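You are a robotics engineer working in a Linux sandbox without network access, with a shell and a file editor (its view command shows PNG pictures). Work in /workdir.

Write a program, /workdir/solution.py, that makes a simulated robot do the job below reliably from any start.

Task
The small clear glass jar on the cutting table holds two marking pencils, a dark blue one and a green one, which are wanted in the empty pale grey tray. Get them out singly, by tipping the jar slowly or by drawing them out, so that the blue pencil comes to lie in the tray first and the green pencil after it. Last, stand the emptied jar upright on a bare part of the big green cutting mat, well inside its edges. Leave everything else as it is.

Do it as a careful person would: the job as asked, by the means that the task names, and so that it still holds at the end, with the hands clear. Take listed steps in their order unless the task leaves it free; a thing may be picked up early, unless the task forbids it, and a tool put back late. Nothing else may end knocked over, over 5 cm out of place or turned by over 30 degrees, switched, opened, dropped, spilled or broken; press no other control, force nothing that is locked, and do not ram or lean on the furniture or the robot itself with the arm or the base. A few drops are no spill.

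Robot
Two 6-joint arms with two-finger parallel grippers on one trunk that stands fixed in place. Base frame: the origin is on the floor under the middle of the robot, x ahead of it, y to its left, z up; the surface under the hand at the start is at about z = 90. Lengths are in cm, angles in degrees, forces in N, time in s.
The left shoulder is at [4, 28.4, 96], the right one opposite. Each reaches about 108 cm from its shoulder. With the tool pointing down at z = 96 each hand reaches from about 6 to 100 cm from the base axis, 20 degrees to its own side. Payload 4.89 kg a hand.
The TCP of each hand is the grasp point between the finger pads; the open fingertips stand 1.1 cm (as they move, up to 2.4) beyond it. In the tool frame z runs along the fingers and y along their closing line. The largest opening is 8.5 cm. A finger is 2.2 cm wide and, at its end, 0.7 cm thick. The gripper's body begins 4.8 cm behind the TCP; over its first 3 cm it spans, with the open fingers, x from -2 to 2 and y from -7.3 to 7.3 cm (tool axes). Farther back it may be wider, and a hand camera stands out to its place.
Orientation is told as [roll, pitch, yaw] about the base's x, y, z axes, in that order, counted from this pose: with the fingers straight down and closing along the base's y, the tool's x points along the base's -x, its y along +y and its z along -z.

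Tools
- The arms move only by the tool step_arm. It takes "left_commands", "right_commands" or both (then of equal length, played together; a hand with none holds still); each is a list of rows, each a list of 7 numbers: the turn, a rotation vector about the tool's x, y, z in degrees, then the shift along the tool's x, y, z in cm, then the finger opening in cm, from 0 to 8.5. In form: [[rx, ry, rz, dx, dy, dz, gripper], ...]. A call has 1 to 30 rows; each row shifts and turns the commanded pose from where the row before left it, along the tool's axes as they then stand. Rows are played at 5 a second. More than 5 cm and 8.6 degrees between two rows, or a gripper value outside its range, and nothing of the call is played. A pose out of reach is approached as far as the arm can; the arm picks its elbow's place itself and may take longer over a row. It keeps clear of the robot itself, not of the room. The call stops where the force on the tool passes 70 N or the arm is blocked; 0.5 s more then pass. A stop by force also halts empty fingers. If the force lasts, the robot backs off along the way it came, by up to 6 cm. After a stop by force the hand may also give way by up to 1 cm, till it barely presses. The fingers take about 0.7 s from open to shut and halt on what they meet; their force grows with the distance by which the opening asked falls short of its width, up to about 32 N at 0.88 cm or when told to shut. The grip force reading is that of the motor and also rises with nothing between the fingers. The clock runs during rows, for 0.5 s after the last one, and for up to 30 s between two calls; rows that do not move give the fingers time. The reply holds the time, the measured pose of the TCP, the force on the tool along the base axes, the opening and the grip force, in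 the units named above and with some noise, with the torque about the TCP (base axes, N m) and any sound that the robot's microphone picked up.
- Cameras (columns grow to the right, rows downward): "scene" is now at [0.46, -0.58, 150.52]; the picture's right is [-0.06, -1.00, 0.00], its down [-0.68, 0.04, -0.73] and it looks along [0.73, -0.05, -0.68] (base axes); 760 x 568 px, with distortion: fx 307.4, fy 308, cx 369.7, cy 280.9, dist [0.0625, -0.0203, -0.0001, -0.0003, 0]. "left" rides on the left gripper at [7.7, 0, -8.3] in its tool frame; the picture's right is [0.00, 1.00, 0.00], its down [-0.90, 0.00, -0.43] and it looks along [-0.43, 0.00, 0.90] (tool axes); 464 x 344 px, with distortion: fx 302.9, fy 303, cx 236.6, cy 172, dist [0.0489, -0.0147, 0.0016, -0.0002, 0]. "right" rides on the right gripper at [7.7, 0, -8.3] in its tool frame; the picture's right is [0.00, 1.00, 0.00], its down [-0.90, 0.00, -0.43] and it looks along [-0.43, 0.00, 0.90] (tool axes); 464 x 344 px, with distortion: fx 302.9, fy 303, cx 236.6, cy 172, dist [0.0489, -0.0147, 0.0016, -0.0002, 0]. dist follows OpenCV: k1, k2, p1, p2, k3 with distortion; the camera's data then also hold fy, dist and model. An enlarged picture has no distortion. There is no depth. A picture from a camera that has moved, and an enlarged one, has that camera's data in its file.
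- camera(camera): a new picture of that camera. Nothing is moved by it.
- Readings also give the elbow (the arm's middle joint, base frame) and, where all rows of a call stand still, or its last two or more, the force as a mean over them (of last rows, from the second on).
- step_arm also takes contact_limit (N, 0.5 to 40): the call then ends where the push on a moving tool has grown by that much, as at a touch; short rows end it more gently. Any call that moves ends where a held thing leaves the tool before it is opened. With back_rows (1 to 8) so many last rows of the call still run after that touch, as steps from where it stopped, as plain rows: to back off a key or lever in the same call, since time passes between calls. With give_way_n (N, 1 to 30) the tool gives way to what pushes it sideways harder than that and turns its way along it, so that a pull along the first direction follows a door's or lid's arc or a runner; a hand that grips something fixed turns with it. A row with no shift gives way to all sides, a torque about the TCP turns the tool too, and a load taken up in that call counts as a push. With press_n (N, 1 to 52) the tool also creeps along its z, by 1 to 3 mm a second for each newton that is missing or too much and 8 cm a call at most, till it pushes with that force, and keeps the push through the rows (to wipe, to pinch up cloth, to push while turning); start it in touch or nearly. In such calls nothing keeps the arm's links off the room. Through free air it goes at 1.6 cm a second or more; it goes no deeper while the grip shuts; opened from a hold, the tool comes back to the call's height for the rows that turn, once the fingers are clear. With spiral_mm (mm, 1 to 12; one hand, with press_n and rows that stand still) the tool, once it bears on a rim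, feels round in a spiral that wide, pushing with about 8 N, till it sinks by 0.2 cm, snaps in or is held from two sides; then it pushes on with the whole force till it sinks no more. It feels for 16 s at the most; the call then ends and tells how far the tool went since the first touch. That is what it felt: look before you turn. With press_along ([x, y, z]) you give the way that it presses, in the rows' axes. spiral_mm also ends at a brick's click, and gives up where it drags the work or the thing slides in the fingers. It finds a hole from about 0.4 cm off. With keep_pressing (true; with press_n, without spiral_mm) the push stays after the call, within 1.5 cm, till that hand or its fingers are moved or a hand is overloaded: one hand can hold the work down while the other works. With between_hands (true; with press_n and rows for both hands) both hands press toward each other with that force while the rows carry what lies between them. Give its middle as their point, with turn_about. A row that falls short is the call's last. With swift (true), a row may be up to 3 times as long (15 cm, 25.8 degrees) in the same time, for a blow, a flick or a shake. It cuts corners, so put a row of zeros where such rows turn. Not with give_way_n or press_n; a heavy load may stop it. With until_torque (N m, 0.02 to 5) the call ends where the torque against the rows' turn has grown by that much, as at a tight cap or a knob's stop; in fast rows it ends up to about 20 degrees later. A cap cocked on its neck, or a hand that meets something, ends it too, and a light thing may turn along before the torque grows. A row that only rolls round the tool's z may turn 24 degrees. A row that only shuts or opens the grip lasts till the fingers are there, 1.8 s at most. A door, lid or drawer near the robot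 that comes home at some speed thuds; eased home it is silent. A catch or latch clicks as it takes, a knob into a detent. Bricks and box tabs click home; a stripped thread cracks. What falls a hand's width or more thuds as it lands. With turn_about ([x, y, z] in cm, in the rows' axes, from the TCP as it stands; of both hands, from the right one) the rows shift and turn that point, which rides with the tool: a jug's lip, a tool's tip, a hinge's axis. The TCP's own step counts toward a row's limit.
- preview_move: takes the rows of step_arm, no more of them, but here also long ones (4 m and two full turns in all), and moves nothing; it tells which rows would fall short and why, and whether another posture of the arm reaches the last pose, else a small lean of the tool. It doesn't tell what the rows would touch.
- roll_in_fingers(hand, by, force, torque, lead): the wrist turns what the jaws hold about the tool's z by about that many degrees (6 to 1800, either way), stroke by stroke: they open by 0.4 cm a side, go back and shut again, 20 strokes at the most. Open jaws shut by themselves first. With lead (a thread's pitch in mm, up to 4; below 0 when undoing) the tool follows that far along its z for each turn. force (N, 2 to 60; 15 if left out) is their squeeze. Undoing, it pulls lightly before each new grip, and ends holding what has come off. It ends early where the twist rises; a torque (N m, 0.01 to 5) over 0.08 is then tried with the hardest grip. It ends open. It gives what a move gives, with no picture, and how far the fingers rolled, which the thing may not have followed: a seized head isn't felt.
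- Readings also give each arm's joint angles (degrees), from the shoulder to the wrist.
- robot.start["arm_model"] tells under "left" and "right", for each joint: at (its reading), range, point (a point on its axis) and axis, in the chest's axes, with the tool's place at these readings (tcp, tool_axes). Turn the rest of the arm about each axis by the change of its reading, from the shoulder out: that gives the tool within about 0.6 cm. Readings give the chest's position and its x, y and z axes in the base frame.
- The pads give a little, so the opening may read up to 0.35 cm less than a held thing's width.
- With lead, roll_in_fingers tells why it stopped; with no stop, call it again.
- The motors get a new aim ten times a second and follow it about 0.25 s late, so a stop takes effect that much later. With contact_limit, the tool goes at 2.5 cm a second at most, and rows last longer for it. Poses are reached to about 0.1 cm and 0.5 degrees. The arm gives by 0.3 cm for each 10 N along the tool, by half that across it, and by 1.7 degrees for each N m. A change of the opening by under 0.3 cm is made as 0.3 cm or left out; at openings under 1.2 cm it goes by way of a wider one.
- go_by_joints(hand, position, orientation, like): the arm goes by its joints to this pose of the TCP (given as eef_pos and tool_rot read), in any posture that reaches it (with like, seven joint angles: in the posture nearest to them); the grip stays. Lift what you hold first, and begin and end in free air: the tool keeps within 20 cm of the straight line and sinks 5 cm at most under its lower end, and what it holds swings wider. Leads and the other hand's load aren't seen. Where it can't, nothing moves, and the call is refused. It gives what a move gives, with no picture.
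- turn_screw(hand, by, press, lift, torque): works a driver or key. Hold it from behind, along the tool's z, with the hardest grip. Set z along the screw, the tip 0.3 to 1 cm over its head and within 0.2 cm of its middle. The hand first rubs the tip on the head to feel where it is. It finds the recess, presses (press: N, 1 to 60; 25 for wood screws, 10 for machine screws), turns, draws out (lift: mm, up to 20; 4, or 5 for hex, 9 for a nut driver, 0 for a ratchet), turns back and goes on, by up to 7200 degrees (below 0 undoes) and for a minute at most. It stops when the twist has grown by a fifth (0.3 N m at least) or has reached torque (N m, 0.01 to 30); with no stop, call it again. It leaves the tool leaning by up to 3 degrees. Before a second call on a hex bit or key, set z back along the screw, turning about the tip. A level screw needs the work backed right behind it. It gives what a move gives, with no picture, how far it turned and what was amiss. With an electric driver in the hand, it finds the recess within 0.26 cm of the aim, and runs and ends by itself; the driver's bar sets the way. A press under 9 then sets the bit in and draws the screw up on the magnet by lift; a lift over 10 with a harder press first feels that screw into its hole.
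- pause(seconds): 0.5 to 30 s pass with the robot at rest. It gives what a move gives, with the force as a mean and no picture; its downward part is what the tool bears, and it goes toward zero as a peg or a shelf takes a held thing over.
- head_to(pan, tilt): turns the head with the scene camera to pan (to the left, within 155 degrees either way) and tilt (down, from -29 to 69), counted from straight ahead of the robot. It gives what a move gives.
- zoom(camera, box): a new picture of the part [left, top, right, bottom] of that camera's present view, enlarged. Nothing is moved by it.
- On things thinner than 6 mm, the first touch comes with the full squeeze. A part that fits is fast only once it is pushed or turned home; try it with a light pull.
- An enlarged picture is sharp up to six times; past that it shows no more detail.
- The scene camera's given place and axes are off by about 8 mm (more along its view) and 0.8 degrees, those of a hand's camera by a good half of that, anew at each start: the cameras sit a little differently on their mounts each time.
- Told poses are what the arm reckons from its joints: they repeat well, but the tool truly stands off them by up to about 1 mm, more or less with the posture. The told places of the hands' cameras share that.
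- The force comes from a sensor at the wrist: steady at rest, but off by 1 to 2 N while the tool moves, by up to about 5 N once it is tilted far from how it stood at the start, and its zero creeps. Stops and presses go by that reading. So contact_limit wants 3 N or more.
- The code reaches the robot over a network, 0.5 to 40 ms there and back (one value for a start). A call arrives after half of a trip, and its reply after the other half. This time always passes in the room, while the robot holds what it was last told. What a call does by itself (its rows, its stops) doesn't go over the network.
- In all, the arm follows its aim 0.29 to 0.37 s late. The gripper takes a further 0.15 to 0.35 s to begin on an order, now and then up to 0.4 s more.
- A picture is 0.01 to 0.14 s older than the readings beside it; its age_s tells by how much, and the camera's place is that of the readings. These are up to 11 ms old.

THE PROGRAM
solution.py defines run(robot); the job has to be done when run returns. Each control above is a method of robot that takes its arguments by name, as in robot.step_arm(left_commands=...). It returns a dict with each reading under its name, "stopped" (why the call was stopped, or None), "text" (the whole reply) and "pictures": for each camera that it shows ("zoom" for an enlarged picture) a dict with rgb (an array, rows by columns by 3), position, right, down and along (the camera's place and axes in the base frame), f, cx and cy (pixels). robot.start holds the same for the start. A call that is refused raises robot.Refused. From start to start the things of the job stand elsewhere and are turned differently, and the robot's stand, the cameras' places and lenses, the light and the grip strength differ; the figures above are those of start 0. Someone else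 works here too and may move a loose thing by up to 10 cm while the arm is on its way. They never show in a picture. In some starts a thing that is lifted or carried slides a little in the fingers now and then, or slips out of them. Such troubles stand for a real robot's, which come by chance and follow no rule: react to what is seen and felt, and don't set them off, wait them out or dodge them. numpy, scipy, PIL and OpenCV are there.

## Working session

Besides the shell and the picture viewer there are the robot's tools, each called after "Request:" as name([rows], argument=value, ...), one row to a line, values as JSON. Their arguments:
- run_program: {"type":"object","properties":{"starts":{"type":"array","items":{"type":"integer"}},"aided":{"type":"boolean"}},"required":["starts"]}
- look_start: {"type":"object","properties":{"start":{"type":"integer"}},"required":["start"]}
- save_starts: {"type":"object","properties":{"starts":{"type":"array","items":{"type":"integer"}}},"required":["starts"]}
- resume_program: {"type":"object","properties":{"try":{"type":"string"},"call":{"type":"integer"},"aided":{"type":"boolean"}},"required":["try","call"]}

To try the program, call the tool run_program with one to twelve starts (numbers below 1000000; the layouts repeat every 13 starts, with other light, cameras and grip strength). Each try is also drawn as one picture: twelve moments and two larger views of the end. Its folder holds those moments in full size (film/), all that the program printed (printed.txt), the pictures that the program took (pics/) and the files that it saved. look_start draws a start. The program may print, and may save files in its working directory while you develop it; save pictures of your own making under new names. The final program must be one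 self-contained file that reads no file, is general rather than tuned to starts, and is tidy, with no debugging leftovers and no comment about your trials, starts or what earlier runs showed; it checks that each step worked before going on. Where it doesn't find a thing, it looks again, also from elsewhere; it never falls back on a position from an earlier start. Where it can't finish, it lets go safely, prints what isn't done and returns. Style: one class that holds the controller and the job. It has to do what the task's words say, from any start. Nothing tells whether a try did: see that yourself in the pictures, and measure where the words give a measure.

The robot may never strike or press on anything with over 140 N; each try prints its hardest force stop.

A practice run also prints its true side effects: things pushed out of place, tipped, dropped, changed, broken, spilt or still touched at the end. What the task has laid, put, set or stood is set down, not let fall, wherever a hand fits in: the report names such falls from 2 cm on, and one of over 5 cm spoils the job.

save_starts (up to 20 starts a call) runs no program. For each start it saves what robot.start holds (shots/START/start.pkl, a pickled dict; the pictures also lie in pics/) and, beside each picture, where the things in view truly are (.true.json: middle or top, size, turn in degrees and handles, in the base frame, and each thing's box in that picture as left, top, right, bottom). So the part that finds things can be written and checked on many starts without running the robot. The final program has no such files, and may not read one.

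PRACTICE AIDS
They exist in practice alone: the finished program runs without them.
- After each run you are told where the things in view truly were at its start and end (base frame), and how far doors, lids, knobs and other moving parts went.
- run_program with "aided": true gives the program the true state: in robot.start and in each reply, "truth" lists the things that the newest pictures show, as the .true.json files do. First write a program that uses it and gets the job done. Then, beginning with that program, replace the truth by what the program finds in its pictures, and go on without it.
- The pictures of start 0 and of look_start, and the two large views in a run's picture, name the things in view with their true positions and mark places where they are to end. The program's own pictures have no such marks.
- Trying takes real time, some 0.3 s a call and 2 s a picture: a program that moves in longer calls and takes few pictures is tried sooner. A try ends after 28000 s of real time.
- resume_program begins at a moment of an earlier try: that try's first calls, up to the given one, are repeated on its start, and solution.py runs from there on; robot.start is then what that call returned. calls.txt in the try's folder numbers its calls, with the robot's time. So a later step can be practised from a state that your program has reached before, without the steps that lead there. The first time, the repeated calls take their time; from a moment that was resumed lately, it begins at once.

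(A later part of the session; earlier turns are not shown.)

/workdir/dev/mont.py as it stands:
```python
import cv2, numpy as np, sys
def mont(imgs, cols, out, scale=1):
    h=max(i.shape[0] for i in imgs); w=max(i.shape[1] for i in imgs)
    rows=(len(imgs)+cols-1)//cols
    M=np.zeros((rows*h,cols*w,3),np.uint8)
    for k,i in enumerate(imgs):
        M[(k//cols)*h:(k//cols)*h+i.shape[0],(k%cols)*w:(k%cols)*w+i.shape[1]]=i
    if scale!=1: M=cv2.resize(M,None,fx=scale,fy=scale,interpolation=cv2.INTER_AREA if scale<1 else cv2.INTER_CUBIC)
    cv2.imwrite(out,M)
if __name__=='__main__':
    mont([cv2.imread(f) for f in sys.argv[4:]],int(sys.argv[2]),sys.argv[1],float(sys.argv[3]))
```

```bash
cd /workdir && mkdir -p src && cat > dev/core.py <<'E'
from types import SimpleNamespace as Record

import cv2
import numpy as np
from scipy import ndimage, optimize
from scipy.spatial.transform import Rotation

UP = np.array([0.0, 0.0, 1.0])
TOOL_DOWN = np.diag([-1.0, 1.0, -1.0])
OPEN = 8.5

def unit(v):
    return v / np.linalg.norm(v)

def spin(axis, degrees):
    return Rotation.from_rotvec(np.radians(degrees) * unit(np.asarray(axis, float))).as_matrix()

def angle_about(a, b, axis):
    return np.degrees(np.arctan2(np.cross(a, b) @ axis, a @ b - (a @ axis) * (b @ axis)))

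def swing(a, b):
    axis = np.cross(a, b)
    return spin(axis, angle_about(a, b, unit(axis))) if np.linalg.norm(axis) > 1e-9 else np.eye(3)

def facing(yaw, tilt=0.0):
    return Rotation.from_euler("yz", [-tilt, yaw], degrees=True).as_matrix() @ TOOL_DOWN

def heading(v):
    return np.degrees(np.arctan2(v[1], v[0]))

def flat(degrees):
    return np.array([np.cos(np.radians(degrees)), np.sin(np.radians(degrees)), 0.0])

class Core:
    def __init__(self, robot):
        self.robot = robot
        self.state = dict(robot.start)
        self.arms = {hand: self.read_arm(hand) for hand in ("left", "right")}
        self.opening = {"left": OPEN, "right": OPEN}

    def read_arm(self, hand):
        start = self.robot.start
        model, real = start["arm_model"][hand], [0, 1, 3, 4, 5, 6]
        axes, origin = np.array(start["chest axes"]), np.array(start["chest position"])
        return Record(at=np.array(model["at"])[real], range=np.array(model["range"])[real],
                      point=np.array(model["point"])[real] @ axes + origin,
                      axis=np.array(model["axis"])[real] @ axes,
                      tcp=np.array(model["tcp"]) @ axes + origin,
                      tool=(np.array(model["tool_axes"]) @ axes).T)

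    def posture(self, hand, pose):
        arm, (place, tool) = self.arms[hand], pose
        base, normal, tool_z = arm.point[0], arm.axis[1], arm.tool[:, 2]
        hand_length = (arm.tcp - arm.point[4]) @ tool_z
        wrist_then = arm.tcp - hand_length * tool_z
        side = (wrist_then - base) @ normal
        reach = place - hand_length * tool[:, 2] - base
        if np.hypot(*reach[:2]) < abs(side) + 5:
            return None
        pan = heading(reach) - np.degrees(np.arcsin(side / np.hypot(*reach[:2]))) - heading(np.cross(normal, UP))
        back = spin(UP, -pan)
        wrist, tool = base + back @ reach, back @ tool
        fifth = unit(np.cross(normal, tool[:, 2])) * np.sign(np.cross(normal, tool_z) @ arm.axis[4])
        knuckle = wrist - fifth * ((wrist_then - arm.point[4]) @ arm.axis[4])
        in_plane = np.eye(3) - np.outer(normal, normal)
        upper, fore, span = np.array([arm.point[2] - arm.point[1], arm.point[3] - arm.point[2],
                                      knuckle - arm.point[1]]) @ in_plane
        a, b, c = np.linalg.norm([upper, fore, span], axis=1)
        cosine = (a * a + c * c - b * b) / (2 * a * c)
        if abs(cosine) > 0.99:
            return None
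        raised = spin(normal, -np.degrees(np.arccos(cosine))) @ span * a / c
        pitches = [angle_about(upper, raised, normal), angle_about(fore, span - raised, normal),
                   angle_about(arm.axis[4], fifth, normal)]
        turned = spin(normal, pitches[2])
        bend = angle_about(turned @ tool_z, tool[:, 2], fifth)
        turned = spin(fifth, bend) @ turned
        roll = angle_about(turned @ arm.tool[:, 0], tool[:, 0], turned @ arm.axis[5])
        angles = arm.at + [pan * arm.axis[0][2], pitches[0], pitches[1] - pitches[0],
                           (pitches[2] - pitches[1]) * np.sign(arm.axis[3] @ normal), bend, roll]
        middle = arm.range.mean(axis=1)
        angles = (angles - middle + 180) % 360 - 180 + middle
        if min((angles - arm.range[:, 0]).min(), (arm.range[:, 1] - angles).min()) < 3:
            return None
        elbow = arm.point[1] + raised
        joints = np.array([elbow + side * normal, elbow, arm.point[1] + span, knuckle, wrist])
        return Record(angles=angles, joints=(joints - base) @ back + base)

    def pose(self, hand):
        turn = Rotation.from_euler("xyz", self.state[hand + "_tool_rot"], degrees=True)
        return np.array(self.state[hand + "_eef_pos"]), turn.as_matrix() @ TOOL_DOWN

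    def route(self, hand, start, end, step=4.5, turn=8.0):
        swings, rolls = [], []
        for _, tool in (start, end):
            lean = swing(-UP, tool[:, 2])
            swings.append(Rotation.from_matrix(lean).as_rotvec())
            rolls.append(heading(-(lean.T @ tool)[:, 0]))
        short = (rolls[1] - rolls[0] + 180) % 360 - 180
        for roll in (short, short - np.copysign(360, short)):
            degrees = np.degrees(np.linalg.norm(swings[1] - swings[0])) + abs(roll)
            count = int(1.6 * max(np.linalg.norm(end[0] - start[0]) / step, degrees / turn)) + 1
            shares = 0.5 - 0.5 * np.cos(np.linspace(0, np.pi, count + 1))
            poses = [(start[0] + s * (end[0] - start[0]),
                      Rotation.from_rotvec(swings[0] + s * (swings[1] - swings[0])).as_matrix()
                      @ facing(rolls[0] + s * roll)) for s in shares]
            postures = [self.posture(hand, pose) for pose in poses[1:]]
            if all(postures) and (np.abs(np.diff([p.angles for p in postures], axis=0)) < 45).all():
                return poses
        return None

    def move(self, hand, *goals, step=4.5, turn=8.0, **stops):
        poses = [self.pose(hand)]
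        for goal in goals:
            leg = self.route(hand, poses[-1], goal, step, turn)
            if leg is None:
                raise RuntimeError("no route")
            poses += leg[1:]
        poses += poses[-1:]
        rows = [[*Rotation.from_matrix(a[1].T @ b[1]).as_rotvec(degrees=True).tolist(),
                 *(a[1].T @ (b[0] - a[0])).tolist(), self.opening[hand]] for a, b in zip(poses, poses[1:])]
        for first in range(0, len(rows), 30):
            self.state = self.robot.step_arm(**{hand + "_commands": rows[first:first + 30]}, **stops)
            if self.state["stopped"]:
                print('STOP',self.state['text'])
                return False
        p,R=self.pose(hand)
        print('move',hand,len(rows),'t',self.state['time'],'err',(p-goals[-1][0]).round(2),round(np.degrees(Rotation.from_matrix(R.T@goals[-1][1]).magnitude()),2),'w',self.state[hand+'_gripper_width'],self.state[hand+'_grip_force'],self.state[hand+'_wrist_force'],[l for l in self.state['text'].split('\n') if not l.startswith(('left','right','chest','head','time'))])
        return True

    def jaws(self, hand, opening):
        self.opening[hand] = float(opening)
        self.state = self.robot.step_arm(**{hand + "_commands": [[0, 0, 0, 0, 0, 0, float(opening)]] * 2})
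        print('jaws',opening,self.state[hand+'_gripper_width'],self.state[hand+'_grip_force'],self.state['time'],[l for l in self.state['text'].split('\n') if not l.startswith(('left','right','chest','head','time'))])
        return self.state[hand + "_gripper_width"]
E
cat > dev/exp1.py <<'E'

import pickle
class Exp(Core):
    log=[]
    def snap(s,name,cam,box=None):
        r=s.robot.zoom(camera=cam,box=box) if box else s.robot.camera(camera=cam)
        pic=r['pictures']['zoom' if box else cam]
        s.truth=r['truth']
        s.log.append(dict(name=name,cam=cam,pic=pic,truth=r['truth'],state={k:v for k,v in s.state.items() if k not in('pictures','truth')}))
        print('  snap',name,[(t['name'][:6],t['centre'],t['yaw'],t['tilt']) for t in s.truth if t['name'] in('marking pencil','pencil jar','tea tray')])
        for t in s.truth:
            if t['name']!='marking pencil': s.known[t['name']]=t
        return pic
    def zbox(s,c,half):
        P=s.scene; d=np.array(c)-P['position']; z=d@P['along']
        u=P['cx']+P['f']*d@P['right']/z; v=P['cy']+P['f']*d@P['down']/z; h=P['f']*half/z
        return [int(max(0,u-h*4/3)),int(max(0,v-h)),int(min(760,u+h*4/3)),int(min(568,v+h))]
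    def eye(s,hand,target,yaw,tilt,dist):
        R=facing(yaw,tilt); cam=np.array(target)-dist*(R@[-.43,0,.903])
        return cam-R@[7.7,0,-8.3],R
    def pencils(s):
        return [np.array(t['centre']) for t in s.truth if t['name']=='marking pencil']
    def run(s):
        s.known={}
        s.move('right',(np.array([35,-55,125.]),facing(0)))
        s.move('left',(np.array([30,55,125.]),facing(0)))
        s.state=s.robot.head_to(pan=0,tilt=45)
        s.scene=s.snap('scene','scene')
        s.snap('scene_mid','scene',s.zbox([55,5,92],28))
        jar=np.array(s.known['pencil jar']['centre']); tray=s.known['tea tray']
        s.snap('scene_jar','scene',s.zbox(jar+[0,0,2],13))
        s.snap('scene_mat','scene',s.zbox(s.known['craft mat']['top'],26))
        h='left'
        for k,(yaw,tilt) in enumerate([(-30,-20),(-110,-5),(40,-5),(-35,15)]):
            s.move(h,s.eye(h,jar+[8,0,0],yaw,tilt,38)); s.snap(f'calL{k}',h)
        for n,colour in enumerate(('blue','green')):
            for attempt in range(3):
                for k,(yaw,tilt) in enumerate([(-100,5),(0,5)]):
                    s.move(h,s.eye(h,np.array(s.known['pencil jar']['centre'])+[0,0,2],yaw,tilt,32)); s.snap(f'{colour}_view{k}',h)
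                jar=np.array(s.known['pencil jar']['centre'])
                ps=[p for p in s.pencils() if np.linalg.norm((p-jar)[:2])<3]
                if not ps: print('no pencil'); return
                ps.sort(key=lambda p:-(p-jar)@flat(s.known['pencil jar']['yaw']+120))
                p=ps[0]; best=None
                for az in range(-180,180,5):
                    R=facing(az,57); g=np.r_[p[:2],101.7]-1.4*R[:,2]
                    qs=[s.posture(h,(g+o,R)) for o in (0*UP,-7*R[:,2],-7*R[:,2]+8*UP,14*UP)]
                    if not all(qs): continue
                    low=qs[0].joints[:,2].min()
                    if len(ps)>1:
                        psi=abs((heading(ps[1]-p)-az+180)%360-180); cost=min(abs(psi-82),max(0,psi-25))
                    else: cost=abs(low-115)
                    if best is None or cost<best[0]: best=(cost,g,R,az)
                _,g,R,az=best; print('az',az,best[0])
                s.jaws(h,2.5)
                s.move(h,(g-7*R[:,2]+8*UP,R),(g-7*R[:,2],R)); s.snap(f'{colour}_pre',h)
                if min([np.linalg.norm(q-p) for q in s.pencils()]+[9])<0.25: break
                print('MOVED'); s.move(h,(g-7*R[:,2]+8*UP,R))
            s.move(h,(g,R),step=1.5); s.snap(f'{colour}_at',h)
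            s.snap(f'{colour}_at_scene','scene',s.zbox(jar+[0,0,6],13))
            s.jaws(h,0.0)
            if not s.move(h,(g+13*UP,R),step=2): return
            s.snap(f'{colour}_held',h)
            s.snap(f'{colour}_held_scene','scene',s.zbox(g+[0,0,9],13))
            tray=s.known['tea tray']; c=np.array(tray['centre']); best=None
            for yaw in (tray['yaw'],tray['yaw']+180):
                L=facing(yaw,-30); u=flat(yaw)
                e=np.r_[c[:2],92.1]+u*(-2.5,5)[n]+np.cross(UP,u)*(1,-1)[n]-1.4*L[:,2]
                qs=[s.posture(h,(e+o*UP,L)) for o in (0,22)]
                if all(qs) and (best is None or qs[0].angles[2]<best[0]): best=(qs[0].angles[2],e,L)
            _,e,L=best
            if not s.move(h,(np.r_[e[:2],114],L),step=3): s.snap('lost','scene'); s.snap('lost',h); return
            s.snap(f'{colour}_over',h); s.snap(f'{colour}_over_scene','scene',s.zbox(c+[0,0,8],22))
            s.move(h,(e+2*UP,L),step=2); s.move(h,(e,L),step=.5,contact_limit=3)
            s.snap(f'{colour}_down',h)
            s.jaws(h,2.2)
            s.move(h,(e+12*UP,L),step=2)
            s.move(h,s.eye(h,c,heading(-L[:,0]),-25,38)); s.jaws(h,OPEN); s.snap(f'{colour}_laid',h)
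            s.snap(f'{colour}_laid_scene','scene',s.zbox(c,16))
        s.move(h,(np.array([30,55,125.]),facing(0)))
        h='right'; mat=np.array(s.known['craft mat']['top'])
        spot=mat+[-12.5,-10,0]
        for k,(yaw,tilt) in enumerate([(20,-20),(100,-5),(-50,-5),(20,15)]):
            s.move(h,s.eye(h,mat+[-18,-2,0],yaw,tilt,38)); s.snap(f'calR{k}',h)
        s.move(h,s.eye(h,spot+[4,0,0],20,-20,42)); s.snap('mat',h)
        for k,(yaw,tilt) in enumerate([(90,-10),(0,-10)]):
            s.move(h,s.eye(h,np.array(s.known['pencil jar']['centre']),yaw,tilt,30)); s.snap(f'jar_view{k}',h)
        s.snap('jar_scene','scene',s.zbox(jar+[0,0,2],13))
        jar=np.array(s.known['pencil jar']['centre']); R=facing(0)
        s.move(h,(np.r_[jar[:2],106],R)); s.snap('jar_pre',h)
        jar=np.array(s.known['pencil jar']['centre'])
        s.move(h,(np.r_[jar[:2],103],R),(np.r_[jar[:2],96],R),step=1.5); s.snap('jar_at',h)
        s.jaws(h,0)
        ok=s.move(h,(np.r_[jar[:2],101],R),step=1.5); s.snap('jar_held',h)
        if ok: ok=s.move(h,(np.r_[spot[:2],101],R),step=3); s.snap('jar_over',h)
        if ok:
            s.move(h,(np.r_[spot[:2],97.5],R),step=1); s.move(h,(np.r_[spot[:2],95.8],R),step=.3,contact_limit=4); s.snap('jar_down',h)
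        s.jaws(h,OPEN)
        s.move(h,(s.pose(h)[0]+14*UP,R),step=2); s.snap('jar_left',h)
def run(robot):
    e=Exp(robot)
    try: e.run()
    finally: pickle.dump(e.log,open('log.pkl','wb'))
E
cat dev/core.py dev/exp1.py > solution.py
```

```text
(no output)
```

Request:
run_program(starts=[0], aided=true)

```text
start 0: the program crashed; ended at 8 s after 7 calls; force stops 0; side effects: none; picture: runs/003_start0/film.png
truly, at the start (base frame, cm): marking pencil middle [50.7, -11.1, 97.5], turned -50.0 degrees; tea tray middle [54.4, 18.7, 93.0], turned -159.0 degrees; marking pencil middle [47.7, -9.4, 97.5], turned 100.0 degrees; pencil jar middle [49.2, -10.3, 94.5], turned -150.0 degrees; craft mat top [94.9, -13.1, 90.3], turned -150.0 degrees; pincushion middle [61.2, -22.9, 91.6], turned -150.0 degrees; seam glue bottle middle [61.7, -37.7, 94.4], turned -150.0 degrees; sponge middle [50.1, -44.5, 91.6]; quilt block middle [68.0, -7.2, 90.4], its own corners [[69.2, 5.7, 90.2], [55.4, -6.9, 90.2], [66.6, -19.4, 90.5], [80.4, -6.8, 90.6]], 100% lying open; card template middle [67.7, -49.8, 90.1], turned -149.0 degrees
truly, at the end (base frame, cm): marking pencil middle [50.7, -11.1, 97.5], turned -50.0 degrees; tea tray middle [54.4, 18.7, 93.0], turned -159.0 degrees; marking pencil middle [47.7, -9.4, 97.5], turned 100.0 degrees; pencil jar middle [49.2, -10.3, 94.5], turned -150.0 degrees; craft mat top [94.9, -13.1, 90.3], turned -150.0 degrees; sponge middle [50.1, -44.5, 91.6]; seam glue bottle middle [61.7, -37.7, 94.4], turned -150.0 degrees
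move right 14 t 3.4 err [ 0.04  0.06 -0.02] 0.17 w 8.51 0.0 [0.1, 0.6, 0.0] []
move left 16 t 7.2 err [-0.04  0.03  0.05] 0.0 w 8.51 0.0 [0.3, -0.1, 0.4] []
  snap scene [('markin', [50.7, -11.1, 97.5], -50.0, 0), ('tea tr', [54.4, 18.7, 93.0], -159.0, 0), ('markin', [47.7, -9.4, 97.5], 100.0, 0), ('pencil', [49.2, -10.3, 94.5], -150.0, 0)]
  snap scene_mid [('markin', [50.7, -11.1, 97.5], -50.0, 0), ('tea tr', [54.4, 18.7, 93.0], -159.0, 0), ('markin', [47.7, -9.4, 97.5], 100.0, 0), ('pencil', [49.2, -10.3, 94.5], -150.0, 0)]
  snap scene_jar [('markin', [50.7, -11.1, 97.5], -50.0, 0), ('tea tr', [54.4, 18.7, 93.0], -159.0, 0), ('markin', [47.7, -9.4, 97.5], 100.0, 0), ('pencil', [49.2, -10.3, 94.5], -150.0, 0)]
  snap scene_mat [('markin', [50.7, -11.1, 97.5], -50.0, 0), ('tea tr', [54.4, 18.7, 93.0], -159.0, 0), ('markin', [47.7, -9.4, 97.5], 100.0, 0), ('pencil', [49.2, -10.3, 94.5], -150.0, 0)]
Traceback (most recent call last):
  File "solution.py", line 237, in run
    try: e.run()
         ~~~~~^^
  File "solution.py", line 170, in run
    s.move(h,s.eye(h,jar+[8,0,0],yaw,tilt,38)); s.snap(f'calL{k}',h)
    ~~~~~~^^^^^^^^^^^^^^^^^^^^^^^^^^^^^^^^^^^^
  File "solution.py", line 117, in move
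    raise RuntimeError("no route")
RuntimeError: no route
```

```bash
cd /workdir && python3 - <<'E'
s=open('dev/exp1.py').read()
s=s.replace("""        R=facing(yaw,tilt); cam=np.array(target)-dist*(R@[-.43,0,.903])
        return cam-R@[7.7,0,-8.3],R
""","""        for dy,dt in sorted([(a,b) for a in range(-90,91,10) for b in range(0,41,5)],key=lambda x:abs(x[0])+2*x[1]):
            R=facing(yaw+dy,tilt+dt); cam=np.array(target)-dist*(R@[-.43,0,.903])
            pose=cam-R@[7.7,0,-8.3],R
            if pose[0][2]>110 and s.posture(hand,pose) and s.route(hand,s.pose(hand),pose):
                if dy or dt: print('eye',dy,dt)
                return pose
        raise RuntimeError('no eye')
""")
open('dev/exp1.py','w').write(s)
E
cat dev/core.py dev/exp1.py > solution.py
```

```text
(no output)
```

Request:
run_program(starts=[0], aided=true)

```text
start 0: the program ran to its end; ended at 186 s after 102 calls; force stops 0; side effects: none; picture: runs/004_start0/film.png
truly, at the start (base frame, cm): marking pencil middle [50.7, -11.1, 97.5], turned -50.0 degrees; tea tray middle [54.4, 18.7, 93.0], turned -159.0 degrees; marking pencil middle [47.7, -9.4, 97.5], turned 100.0 degrees; pencil jar middle [49.2, -10.3, 94.5], turned -150.0 degrees; craft mat top [94.9, -13.1, 90.3], turned -150.0 degrees; pincushion middle [61.2, -22.9, 91.6], turned -150.0 degrees; seam glue bottle middle [61.7, -37.7, 94.4], turned -150.0 degrees; sponge middle [50.1, -44.5, 91.6]; quilt block middle [68.0, -7.2, 90.4], its own corners [[69.2, 5.7, 90.2], [55.4, -6.9, 90.2], [66.6, -19.4, 90.5], [80.4, -6.8, 90.6]], 100% lying open; card template middle [67.7, -49.8, 90.1], turned -149.0 degrees
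truly, at the end (base frame, cm): marking pencil middle [47.8, 17.2, 90.9], turned 111.0 degrees; tea tray middle [54.4, 18.7, 93.0], turned -159.0 degrees; marking pencil middle [55.6, 18.0, 90.9], turned 111.0 degrees; pencil jar middle [82.4, -23.0, 94.8], turned -150.0 degrees; craft mat top [94.9, -13.1, 90.3], turned -150.0 degrees; acrylic template middle [94.0, -30.4, 90.4], turned -138.0 degrees; craft mat middle [94.9, -13.1, 90.1], turned -150.0 degrees; pincushion middle [61.2, -22.9, 91.6], turned -150.0 degrees; quilt block middle [68.0, -7.2, 90.4], its own corners [[69.2, 5.7, 90.2], [55.4, -6.9, 90.2], [66.6, -19.4, 90.5], [80.4, -6.8, 90.6]], 100% lying open; seam glue bottle middle [61.7, -37.7, 94.4], turned -150.0 degrees; wooden ruler middle [105.8, -16.0, 90.6], turned 162.0 degrees; pattern booklet middle [85.7, 6.5, 90.9], turned -147.0 degrees; card template middle [67.7, -49.8, 90.1], turned -149.0 degrees; sponge middle [50.1, -44.5, 91.6]
 90.9], 111.0, 90), ('tea tr', [54.4, 18.7, 93.0], -159.0, 0), ('markin', [55.6, 18.0, 90.9], 111.0, 90), ('pencil', [49.2, -10.3, 94.5], -150.0, 0)]
move right 13 t 168.3 err [ 0.02 -0.05 -0.07] 0.14 w 8.51 0.0 [0.1, 0.3, -0.2] []
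  snap jar_at [('markin', [47.8, 17.2, 90.9], 111.0, 90), ('tea tr', [54.4, 18.7, 93.0], -159.0, 0), ('markin', [55.6, 18.0, 90.9], 111.0, 90), ('pencil', [49.2, -10.3, 94.5], -150.0, 0)]
jaws 0 6.63 31.8 170.3 []
move right 7 t 172.4 err [ 0.02 -0.05  0.04] 0.14 w 6.63 31.2 [0.5, 0.1, -2.3] []
  snap jar_held [('markin', [47.8, 17.2, 90.9], 111.0, 90), ('tea tr', [54.4, 18.7, 93.0], -159.0, 0), ('markin', [55.6, 18.0, 90.9], 111.0, 90), ('pencil', [49.2, -10.3, 99.6], -150.0, 0)]
move right 20 t 177.0 err [-0.03  0.05  0.05] 0.33 w 6.63 31.3 [-0.1, 0.3, -1.8] []
  snap jar_over [('markin', [47.8, 17.2, 90.9], 111.0, 90), ('tea tr', [54.4, 18.7, 93.0], -159.0, 0), ('markin', [55.6, 18.0, 90.9], 111.0, 90), ('pencil', [82.3, -22.9, 99.5], -150.0, 0)]
move right 7 t 179.0 err [0.01 0.03 0.  ] 0.46 w 6.63 31.8 [0.1, 0.0, -1.7] []
STOP time: 181.3
left_eef_pos: [29.88, 54.87, 125.08]
left_tool_rot: [0.1, -0.1, 0.3]
left_wrist_force: [-0.6, 0.3, 0.2]
left_torque: [-0.05, -0.09, -0.01]
left_gripper_width: 8.51
left_grip_force: 0.1
left_joint angles: [-57.9, -31.0, 0.0, 95.5, 64.6, 90.0, -57.6]
left_elbow: [-5.0, 23.11, 132.41]
right_eef_pos: [82.42, -23.11, 96.33]
right_tool_rot: [-0.1, 0.1, -0.3]
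right_wrist_force: [0.0, 0.7, 0.5]
right_torque: [-0.01, -0.06, 0.04]
right_gripper_width: 6.63
right_grip_force: 31.6
right_joint angles: [4.1, 43.0, 0.0, 56.6, 99.5, 90.1, 4.4]
right_elbow: [34.9, -39.22, 127.1]
right joints allow a turn about the tool's z of: [170.0, -180.0]
chest position: [-0.0, 0.0, 96.0]
chest axes: [[1.0, 0.0, 0.0], [0.0, 1.0, 0.0], [0.0, 0.0, 1.0]]
head pan, tilt: [-0.1, 45.0]
stopped in row 9 (right hand): the force on the tool changed by as much as was asked; the commanded pose now lies on the row's line, as far along as the tool got
  snap jar_down [('markin', [47.8, 17.2, 90.9], 111.0, 90), ('tea tr', [54.4, 18.7, 93.0], -159.0, 0), ('markin', [55.6, 18.0, 90.9], 111.0, 90), ('pencil', [82.4, -23.0, 94.8], -150.0, 0)]
jaws 8.5 8.48 0.2 182.8 []
move right 13 t 185.9 err [-0.04  0.01  0.  ] 0.22 w 8.48 0.1 [0.9, -0.3, 0.1] []
  snap jar_left [('markin', [47.8, 17.2, 90.9], 111.0, 90), ('tea tr', [54.4, 18.7, 93.0], -159.0, 0), ('markin', [55.6, 18.0, 90.9], 111.0, 90), ('pencil', [82.4, -23.0, 94.8], -150.0, 0)]
```

```bash
cd /workdir; cat > dev/show.py <<'E'
import sys,pickle,cv2,numpy as np
sys.path.insert(0,'/workdir/dev')
from mont import mont
log=pickle.load(open(sys.argv[1]+'/log.pkl','rb'))
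ims=[]
for n in sys.argv[3:]:
    for e in log:
        if e['name']==n:
            im=e['pic']['rgb'][...,::-1].copy(); im=cv2.resize(im,(464,346),interpolation=cv2.INTER_AREA) if im.shape[1]>464 else im
            cv2.putText(im,n,(4,14),0,.5,(255,255,255),1); ims.append(im)
mont(ims,int(sys.argv[2]),'/workdir/dev/a.png')
E
grep -v "^left_\|^right_\|^chest\|^head" runs/004_start0/printed.txt | cut -c1-170 | sed -n 14,60p; python3 dev/show.py runs/004_start0 4 calL0 calL1 calL2 calL3 blue_view0 blue_view1 blue_pre blue_at blue_at_scene blue_held blue_held_scene blue_over blue_over_scene blue_down blue_laid green_laid
```

```text
move left 20 t 31.4 err [0.06 0.06 0.05] 0.44 w 8.51 0.1 [-0.1, -0.3, -0.3] []
  snap calL3 [('markin', [50.7, -11.1, 97.5], -50.0, 0), ('tea tr', [54.4, 18.7, 93.0], -159.0, 0), ('markin', [47.7, -9.4, 97.5], 100.0, 0), ('pencil', [49.2, -10.3, 94.
move left 17 t 35.4 err [-0.05 -0.05 -0.01] 0.41 w 8.51 0.1 [0.2, -0.3, 0.7] []
  snap blue_view0 [('markin', [50.7, -11.1, 97.5], -50.0, 0), ('tea tr', [54.4, 18.7, 93.0], -159.0, 0), ('markin', [47.7, -9.4, 97.5], 100.0, 0), ('pencil', [49.2, -10.3
move left 23 t 40.6 err [0.   0.02 0.09] 0.37 w 8.51 0.1 [0.3, 0.4, 0.2] []
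  snap blue_view1 [('markin', [50.7, -11.1, 97.5], -50.0, 0), ('tea tr', [54.4, 18.7, 93.0], -159.0, 0), ('markin', [47.7, -9.4, 97.5], 100.0, 0), ('pencil', [49.2, -10.3
az -130 2.4612177404419526
jaws 2.5 2.48 0.1 42.3 []
move left 43 t 52.1 err [ 0.03 -0.02 -0.  ] 0.43 w 2.48 0.2 [-1.0, 0.2, 0.3] []
  snap blue_pre [('markin', [50.7, -11.1, 97.5], -50.0, 0), ('tea tr', [54.4, 18.7, 93.0], -159.0, 0), ('markin', [47.7, -9.4, 97.5], 100.0, 0), ('pencil', [49.2, -10.3, 
move left 9 t 54.5 err [-0.07  0.02 -0.  ] 0.4 w 2.48 0.1 [-1.5, -0.1, 0.5] []
  snap blue_at [('markin', [50.7, -11.1, 97.5], -50.0, 0), ('tea tr', [54.4, 18.7, 93.0], -159.0, 0), ('markin', [47.7, -9.4, 97.5], 100.0, 0), ('pencil', [49.2, -10.3, 9
  snap blue_at_scene [('markin', [50.7, -11.1, 97.5], -50.0, 0), ('tea tr', [54.4, 18.7, 93.0], -159.0, 0), ('markin', [47.7, -9.4, 97.5], 100.0, 0), ('pencil', [49.2, -1
jaws 0.0 1.12 31.3 56.0 []
move left 12 t 59.0 err [ 0.13  0.07 -0.  ] 0.28 w 1.12 31.6 [-1.4, 0.0, -0.5] []
  snap blue_held [('markin', [50.7, -11.1, 110.5], -50.0, 1), ('tea tr', [54.4, 18.7, 93.0], -159.0, 0), ('markin', [47.7, -9.4, 97.5], 100.0, 0), ('pencil', [49.2, -10.3
  snap blue_held_scene [('markin', [50.7, -11.1, 110.5], -50.0, 1), ('tea tr', [54.4, 18.7, 93.0], -159.0, 0), ('markin', [47.7, -9.4, 97.5], 100.0, 0), ('pencil', [49.2,
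move left 39 t 68.0 err [-0.18 -0.03 -0.15] 0.22 w 1.12 31.6 [-0.3, -0.5, 0.1] []
  snap blue_over [('markin', [47.6, 17.2, 112.4], 111.0, 87), ('tea tr', [54.4, 18.7, 93.0], -159.0, 0), ('markin', [47.7, -9.4, 97.5], 100.0, 0), ('pencil', [49.2, -10.3
  snap blue_over_scene [('markin', [47.6, 17.2, 112.4], 111.0, 87), ('tea tr', [54.4, 18.7, 93.0], -159.0, 0), ('markin', [47.7, -9.4, 97.5], 100.0, 0), ('pencil', [49.2,
move left 16 t 71.9 err [-0.12  0.02 -0.02] 0.2 w 1.12 31.6 [-0.3, -0.2, 0.7] []
move left 8 t 74.1 err [-0.03 -0.02 -0.  ] 0.35 w 1.12 32.3 [-0.6, 0.1, 0.8] []
  snap blue_down [('markin', [47.7, 17.2, 91.9], 111.0, 87), ('tea tr', [54.4, 18.7, 93.0], -159.0, 0), ('markin', [47.7, -9.4, 97.5], 100.0, 0), ('pencil', [49.2, -10.3,
jaws 2.2 2.21 0.1 75.5 []
move left 11 t 78.3 err [0.05 0.02 0.02] 0.17 w 2.21 0.1 [-0.7, 0.1, -0.1] []
move left 7 t 80.3 err [-0.02  0.04 -0.01] 0.34 w 2.21 0.1 [-0.5, -0.5, 0.6] []
jaws 8.5 8.51 0.0 82.3 []
  snap blue_laid [('markin', [47.8, 17.2, 90.9], 111.0, 90), ('tea tr', [54.4, 18.7, 93.0], -159.0, 0), ('markin', [47.7, -9.4, 97.5], 100.0, 0), ('pencil', [49.2, -10.3,
  snap blue_laid_scene [('markin', [47.8, 17.2, 90.9], 111.0, 90), ('tea tr', [54.4, 18.7, 93.0], -159.0, 0), ('markin', [47.7, -9.4, 97.5], 100.0, 0), ('pencil', [49.2, 
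move left 30 t 89.0 err [0.07 0.02 0.15] 0.45 w 8.51 0.1 [-0.2, 0.0, 0.0] []
  snap green_view0 [('markin', [47.8, 17.2, 90.9], 111.0, 90), ('tea tr', [54.4, 18.7, 93.0], -159.0, 0), ('markin', [47.7, -9.4, 97.5], 100.0, 0), ('pencil', [49.2, -10.
move left 23 t 94.2 err [-0.05 -0.06 -0.06] 0.22 w 8.51 0.0 [0.3, 0.0, 0.3] []
  snap green_view1 [('markin', [47.8, 17.2, 90.9], 111.0, 90), ('tea tr', [54.4, 18.7, 93.0], -159.0, 0), ('markin', [47.7, -9.4, 97.5], 100.0, 0), ('pencil', [49.2, -10.
az 30 0.09769168412135798
jaws 2.5 2.51 0.0 95.9 []
move left 21 t 100.7 err [ 0.   -0.01 -0.  ] 0.35 w 2.51 0.1 [0.4, 0.6, 1.0] []
  snap green_pre [('markin', [47.8, 17.2, 90.9], 111.0, 90), ('tea tr', [54.4, 18.7, 93.0], -159.0, 0), ('markin', [47.7, -9.4, 97.5], 100.0, 0), ('pencil', [49.2, -10.3,
move left 9 t 103.2 err [ 0.06  0.04 -0.07] 0.26 w 2.51 0.2 [0.5, 0.5, 1.3] []
  snap green_at [('markin', [47.8, 17.2, 90.9], 111.0, 90), ('tea tr', [54.4, 18.7, 93.0], -159.0, 0), ('markin', [47.7, -9.4, 97.5], 100.0, 0), ('pencil', [49.2, -10.3, 
  snap green_at_scene [('markin', [47.8, 17.2, 90.9], 111.0, 90), ('tea tr', [54.4, 18.7, 93.0], -159.0, 0), ('markin', [47.7, -9.4, 97.5], 100.0, 0), ('pencil', [49.2, -
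jaws 0.0 1.09 31.0 104.8 []
move left 12 t 107.8 err [-0.02 -0.    0.05] 0.24 w 1.09 31.9 [1.0, 0.7, 0.7] []
  snap green_held [('markin', [47.8, 17.2, 90.9], 111.0, 90), ('tea tr', [54.4, 18.7, 93.0], -159.0, 0), ('markin', [47.7, -9.4, 110.6], 100.0, 0), ('pencil', [49.2, -10.
  snap green_held_scene [('markin', [47.8, 17.2, 90.9], 111.0, 90), ('tea tr', [54.4, 18.7, 93.0], -159.0, 0), ('markin', [47.7, -9.4, 110.6], 100.0, 0), ('pencil', [49.2
move left 21 t 112.7 err [-0.15  0.07 -0.09] 0.35 w 1.09 31.8 [-0.6, -0.1, 0.1] []
  snap green_over [('markin', [47.8, 17.2, 90.9], 111.0, 90), ('tea tr', [54.4, 18.7, 93.0], -159.0, 0), ('markin', [55.4, 18.1, 112.5], 110.0, 87), ('pencil', [49.2, -10
  snap green_over_scene [('markin', [47.8, 17.2, 90.9], 111.0, 90), ('tea tr', [54.4, 18.7, 93.0], -159.0, 0), ('markin', [55.4, 18.1, 112.5], 110.0, 87), ('pencil', [49.
```

View /workdir/dev/a.png

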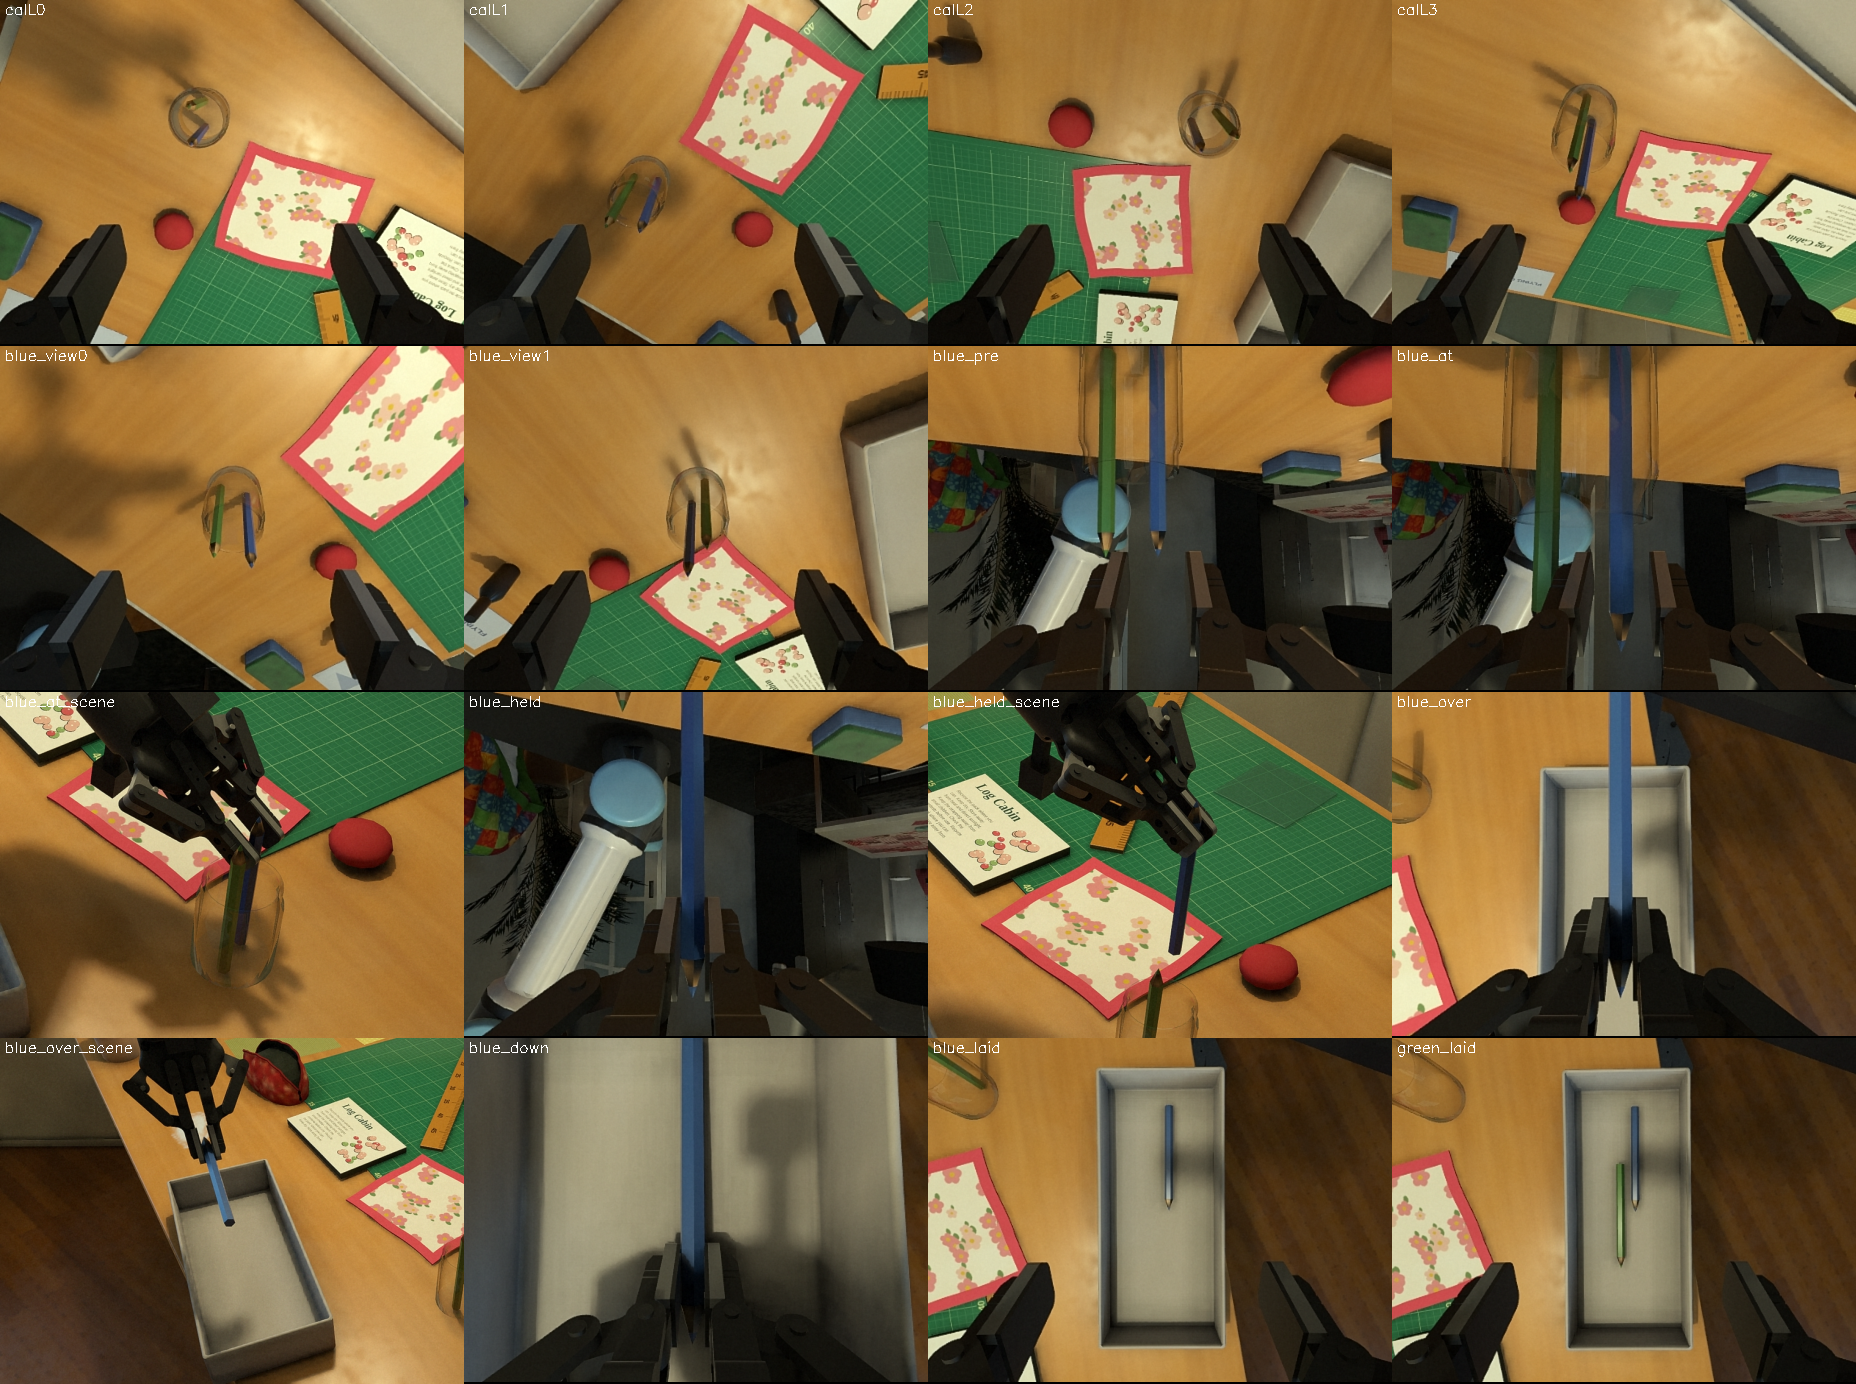

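```bash
cd /workdir && python3 - <<'E'
s=open('dev/core.py').read()
s=s.replace("print('STOP',self.state['text'])","print('STOP',self.state['time'],self.state[hand+'_eef_pos'],self.state[hand+'_gripper_width'],[l for l in self.state['text'].split('\\n') if not l.startswith(('left','right','chest','head','time'))]); self.tr()")
s=s.replace("        return True\n\n    def jaws","        self.tr()\n        return True\n\n    def jaws")
open('dev/core.py','w').write(s)
s=open('dev/exp1.py').read()
s=s.replace("import pickle\n","import pickle,builtins\n_f=open('dbg.txt','w')\ndef print(*a): builtins.print(*a,file=_f,flush=True)\n")
s=s.replace("    def zbox(","""    last=None
    def tr(s):
        cur=[(t['name'][:6],t['centre'],t['yaw'],t['tilt']) for t in s.state.get('truth',[]) if t['name'] in('marking pencil','pencil jar','tea tray')]
        if cur!=s.last: print('    truth',s.state['left_eef_pos'],s.state['right_eef_pos'],cur)
        s.last=cur
    def zbox(""")
s=s.replace("""        print('  snap',name,[(t['name'][:6],t['centre'],t['yaw'],t['tilt']) for t in s.truth if t['name'] in('marking pencil','pencil jar','tea tray')])
""","        print('  snap',name); s.state['truth']=r['truth']; s.tr()\n")
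s=s.replace("if not s.move(h,(g+13*UP,R),step=2): return","if not s.move(h,(g+13*UP,R),step=2): s.state=s.robot.pause(seconds=2); s.snap('lost','scene'); s.snap('lost',h); return")
s=s.replace("s.snap('lost','scene'); s.snap('lost',h); return\n            s.snap(f'{colour}_over'","s.state=s.robot.pause(seconds=2); s.snap('lost','scene'); s.snap('lost',h); return\n            s.snap(f'{colour}_over'")
open('dev/exp1.py','w').write(s)
E
cat dev/core.py dev/exp1.py > solution.py
```

```text
(no output)
```

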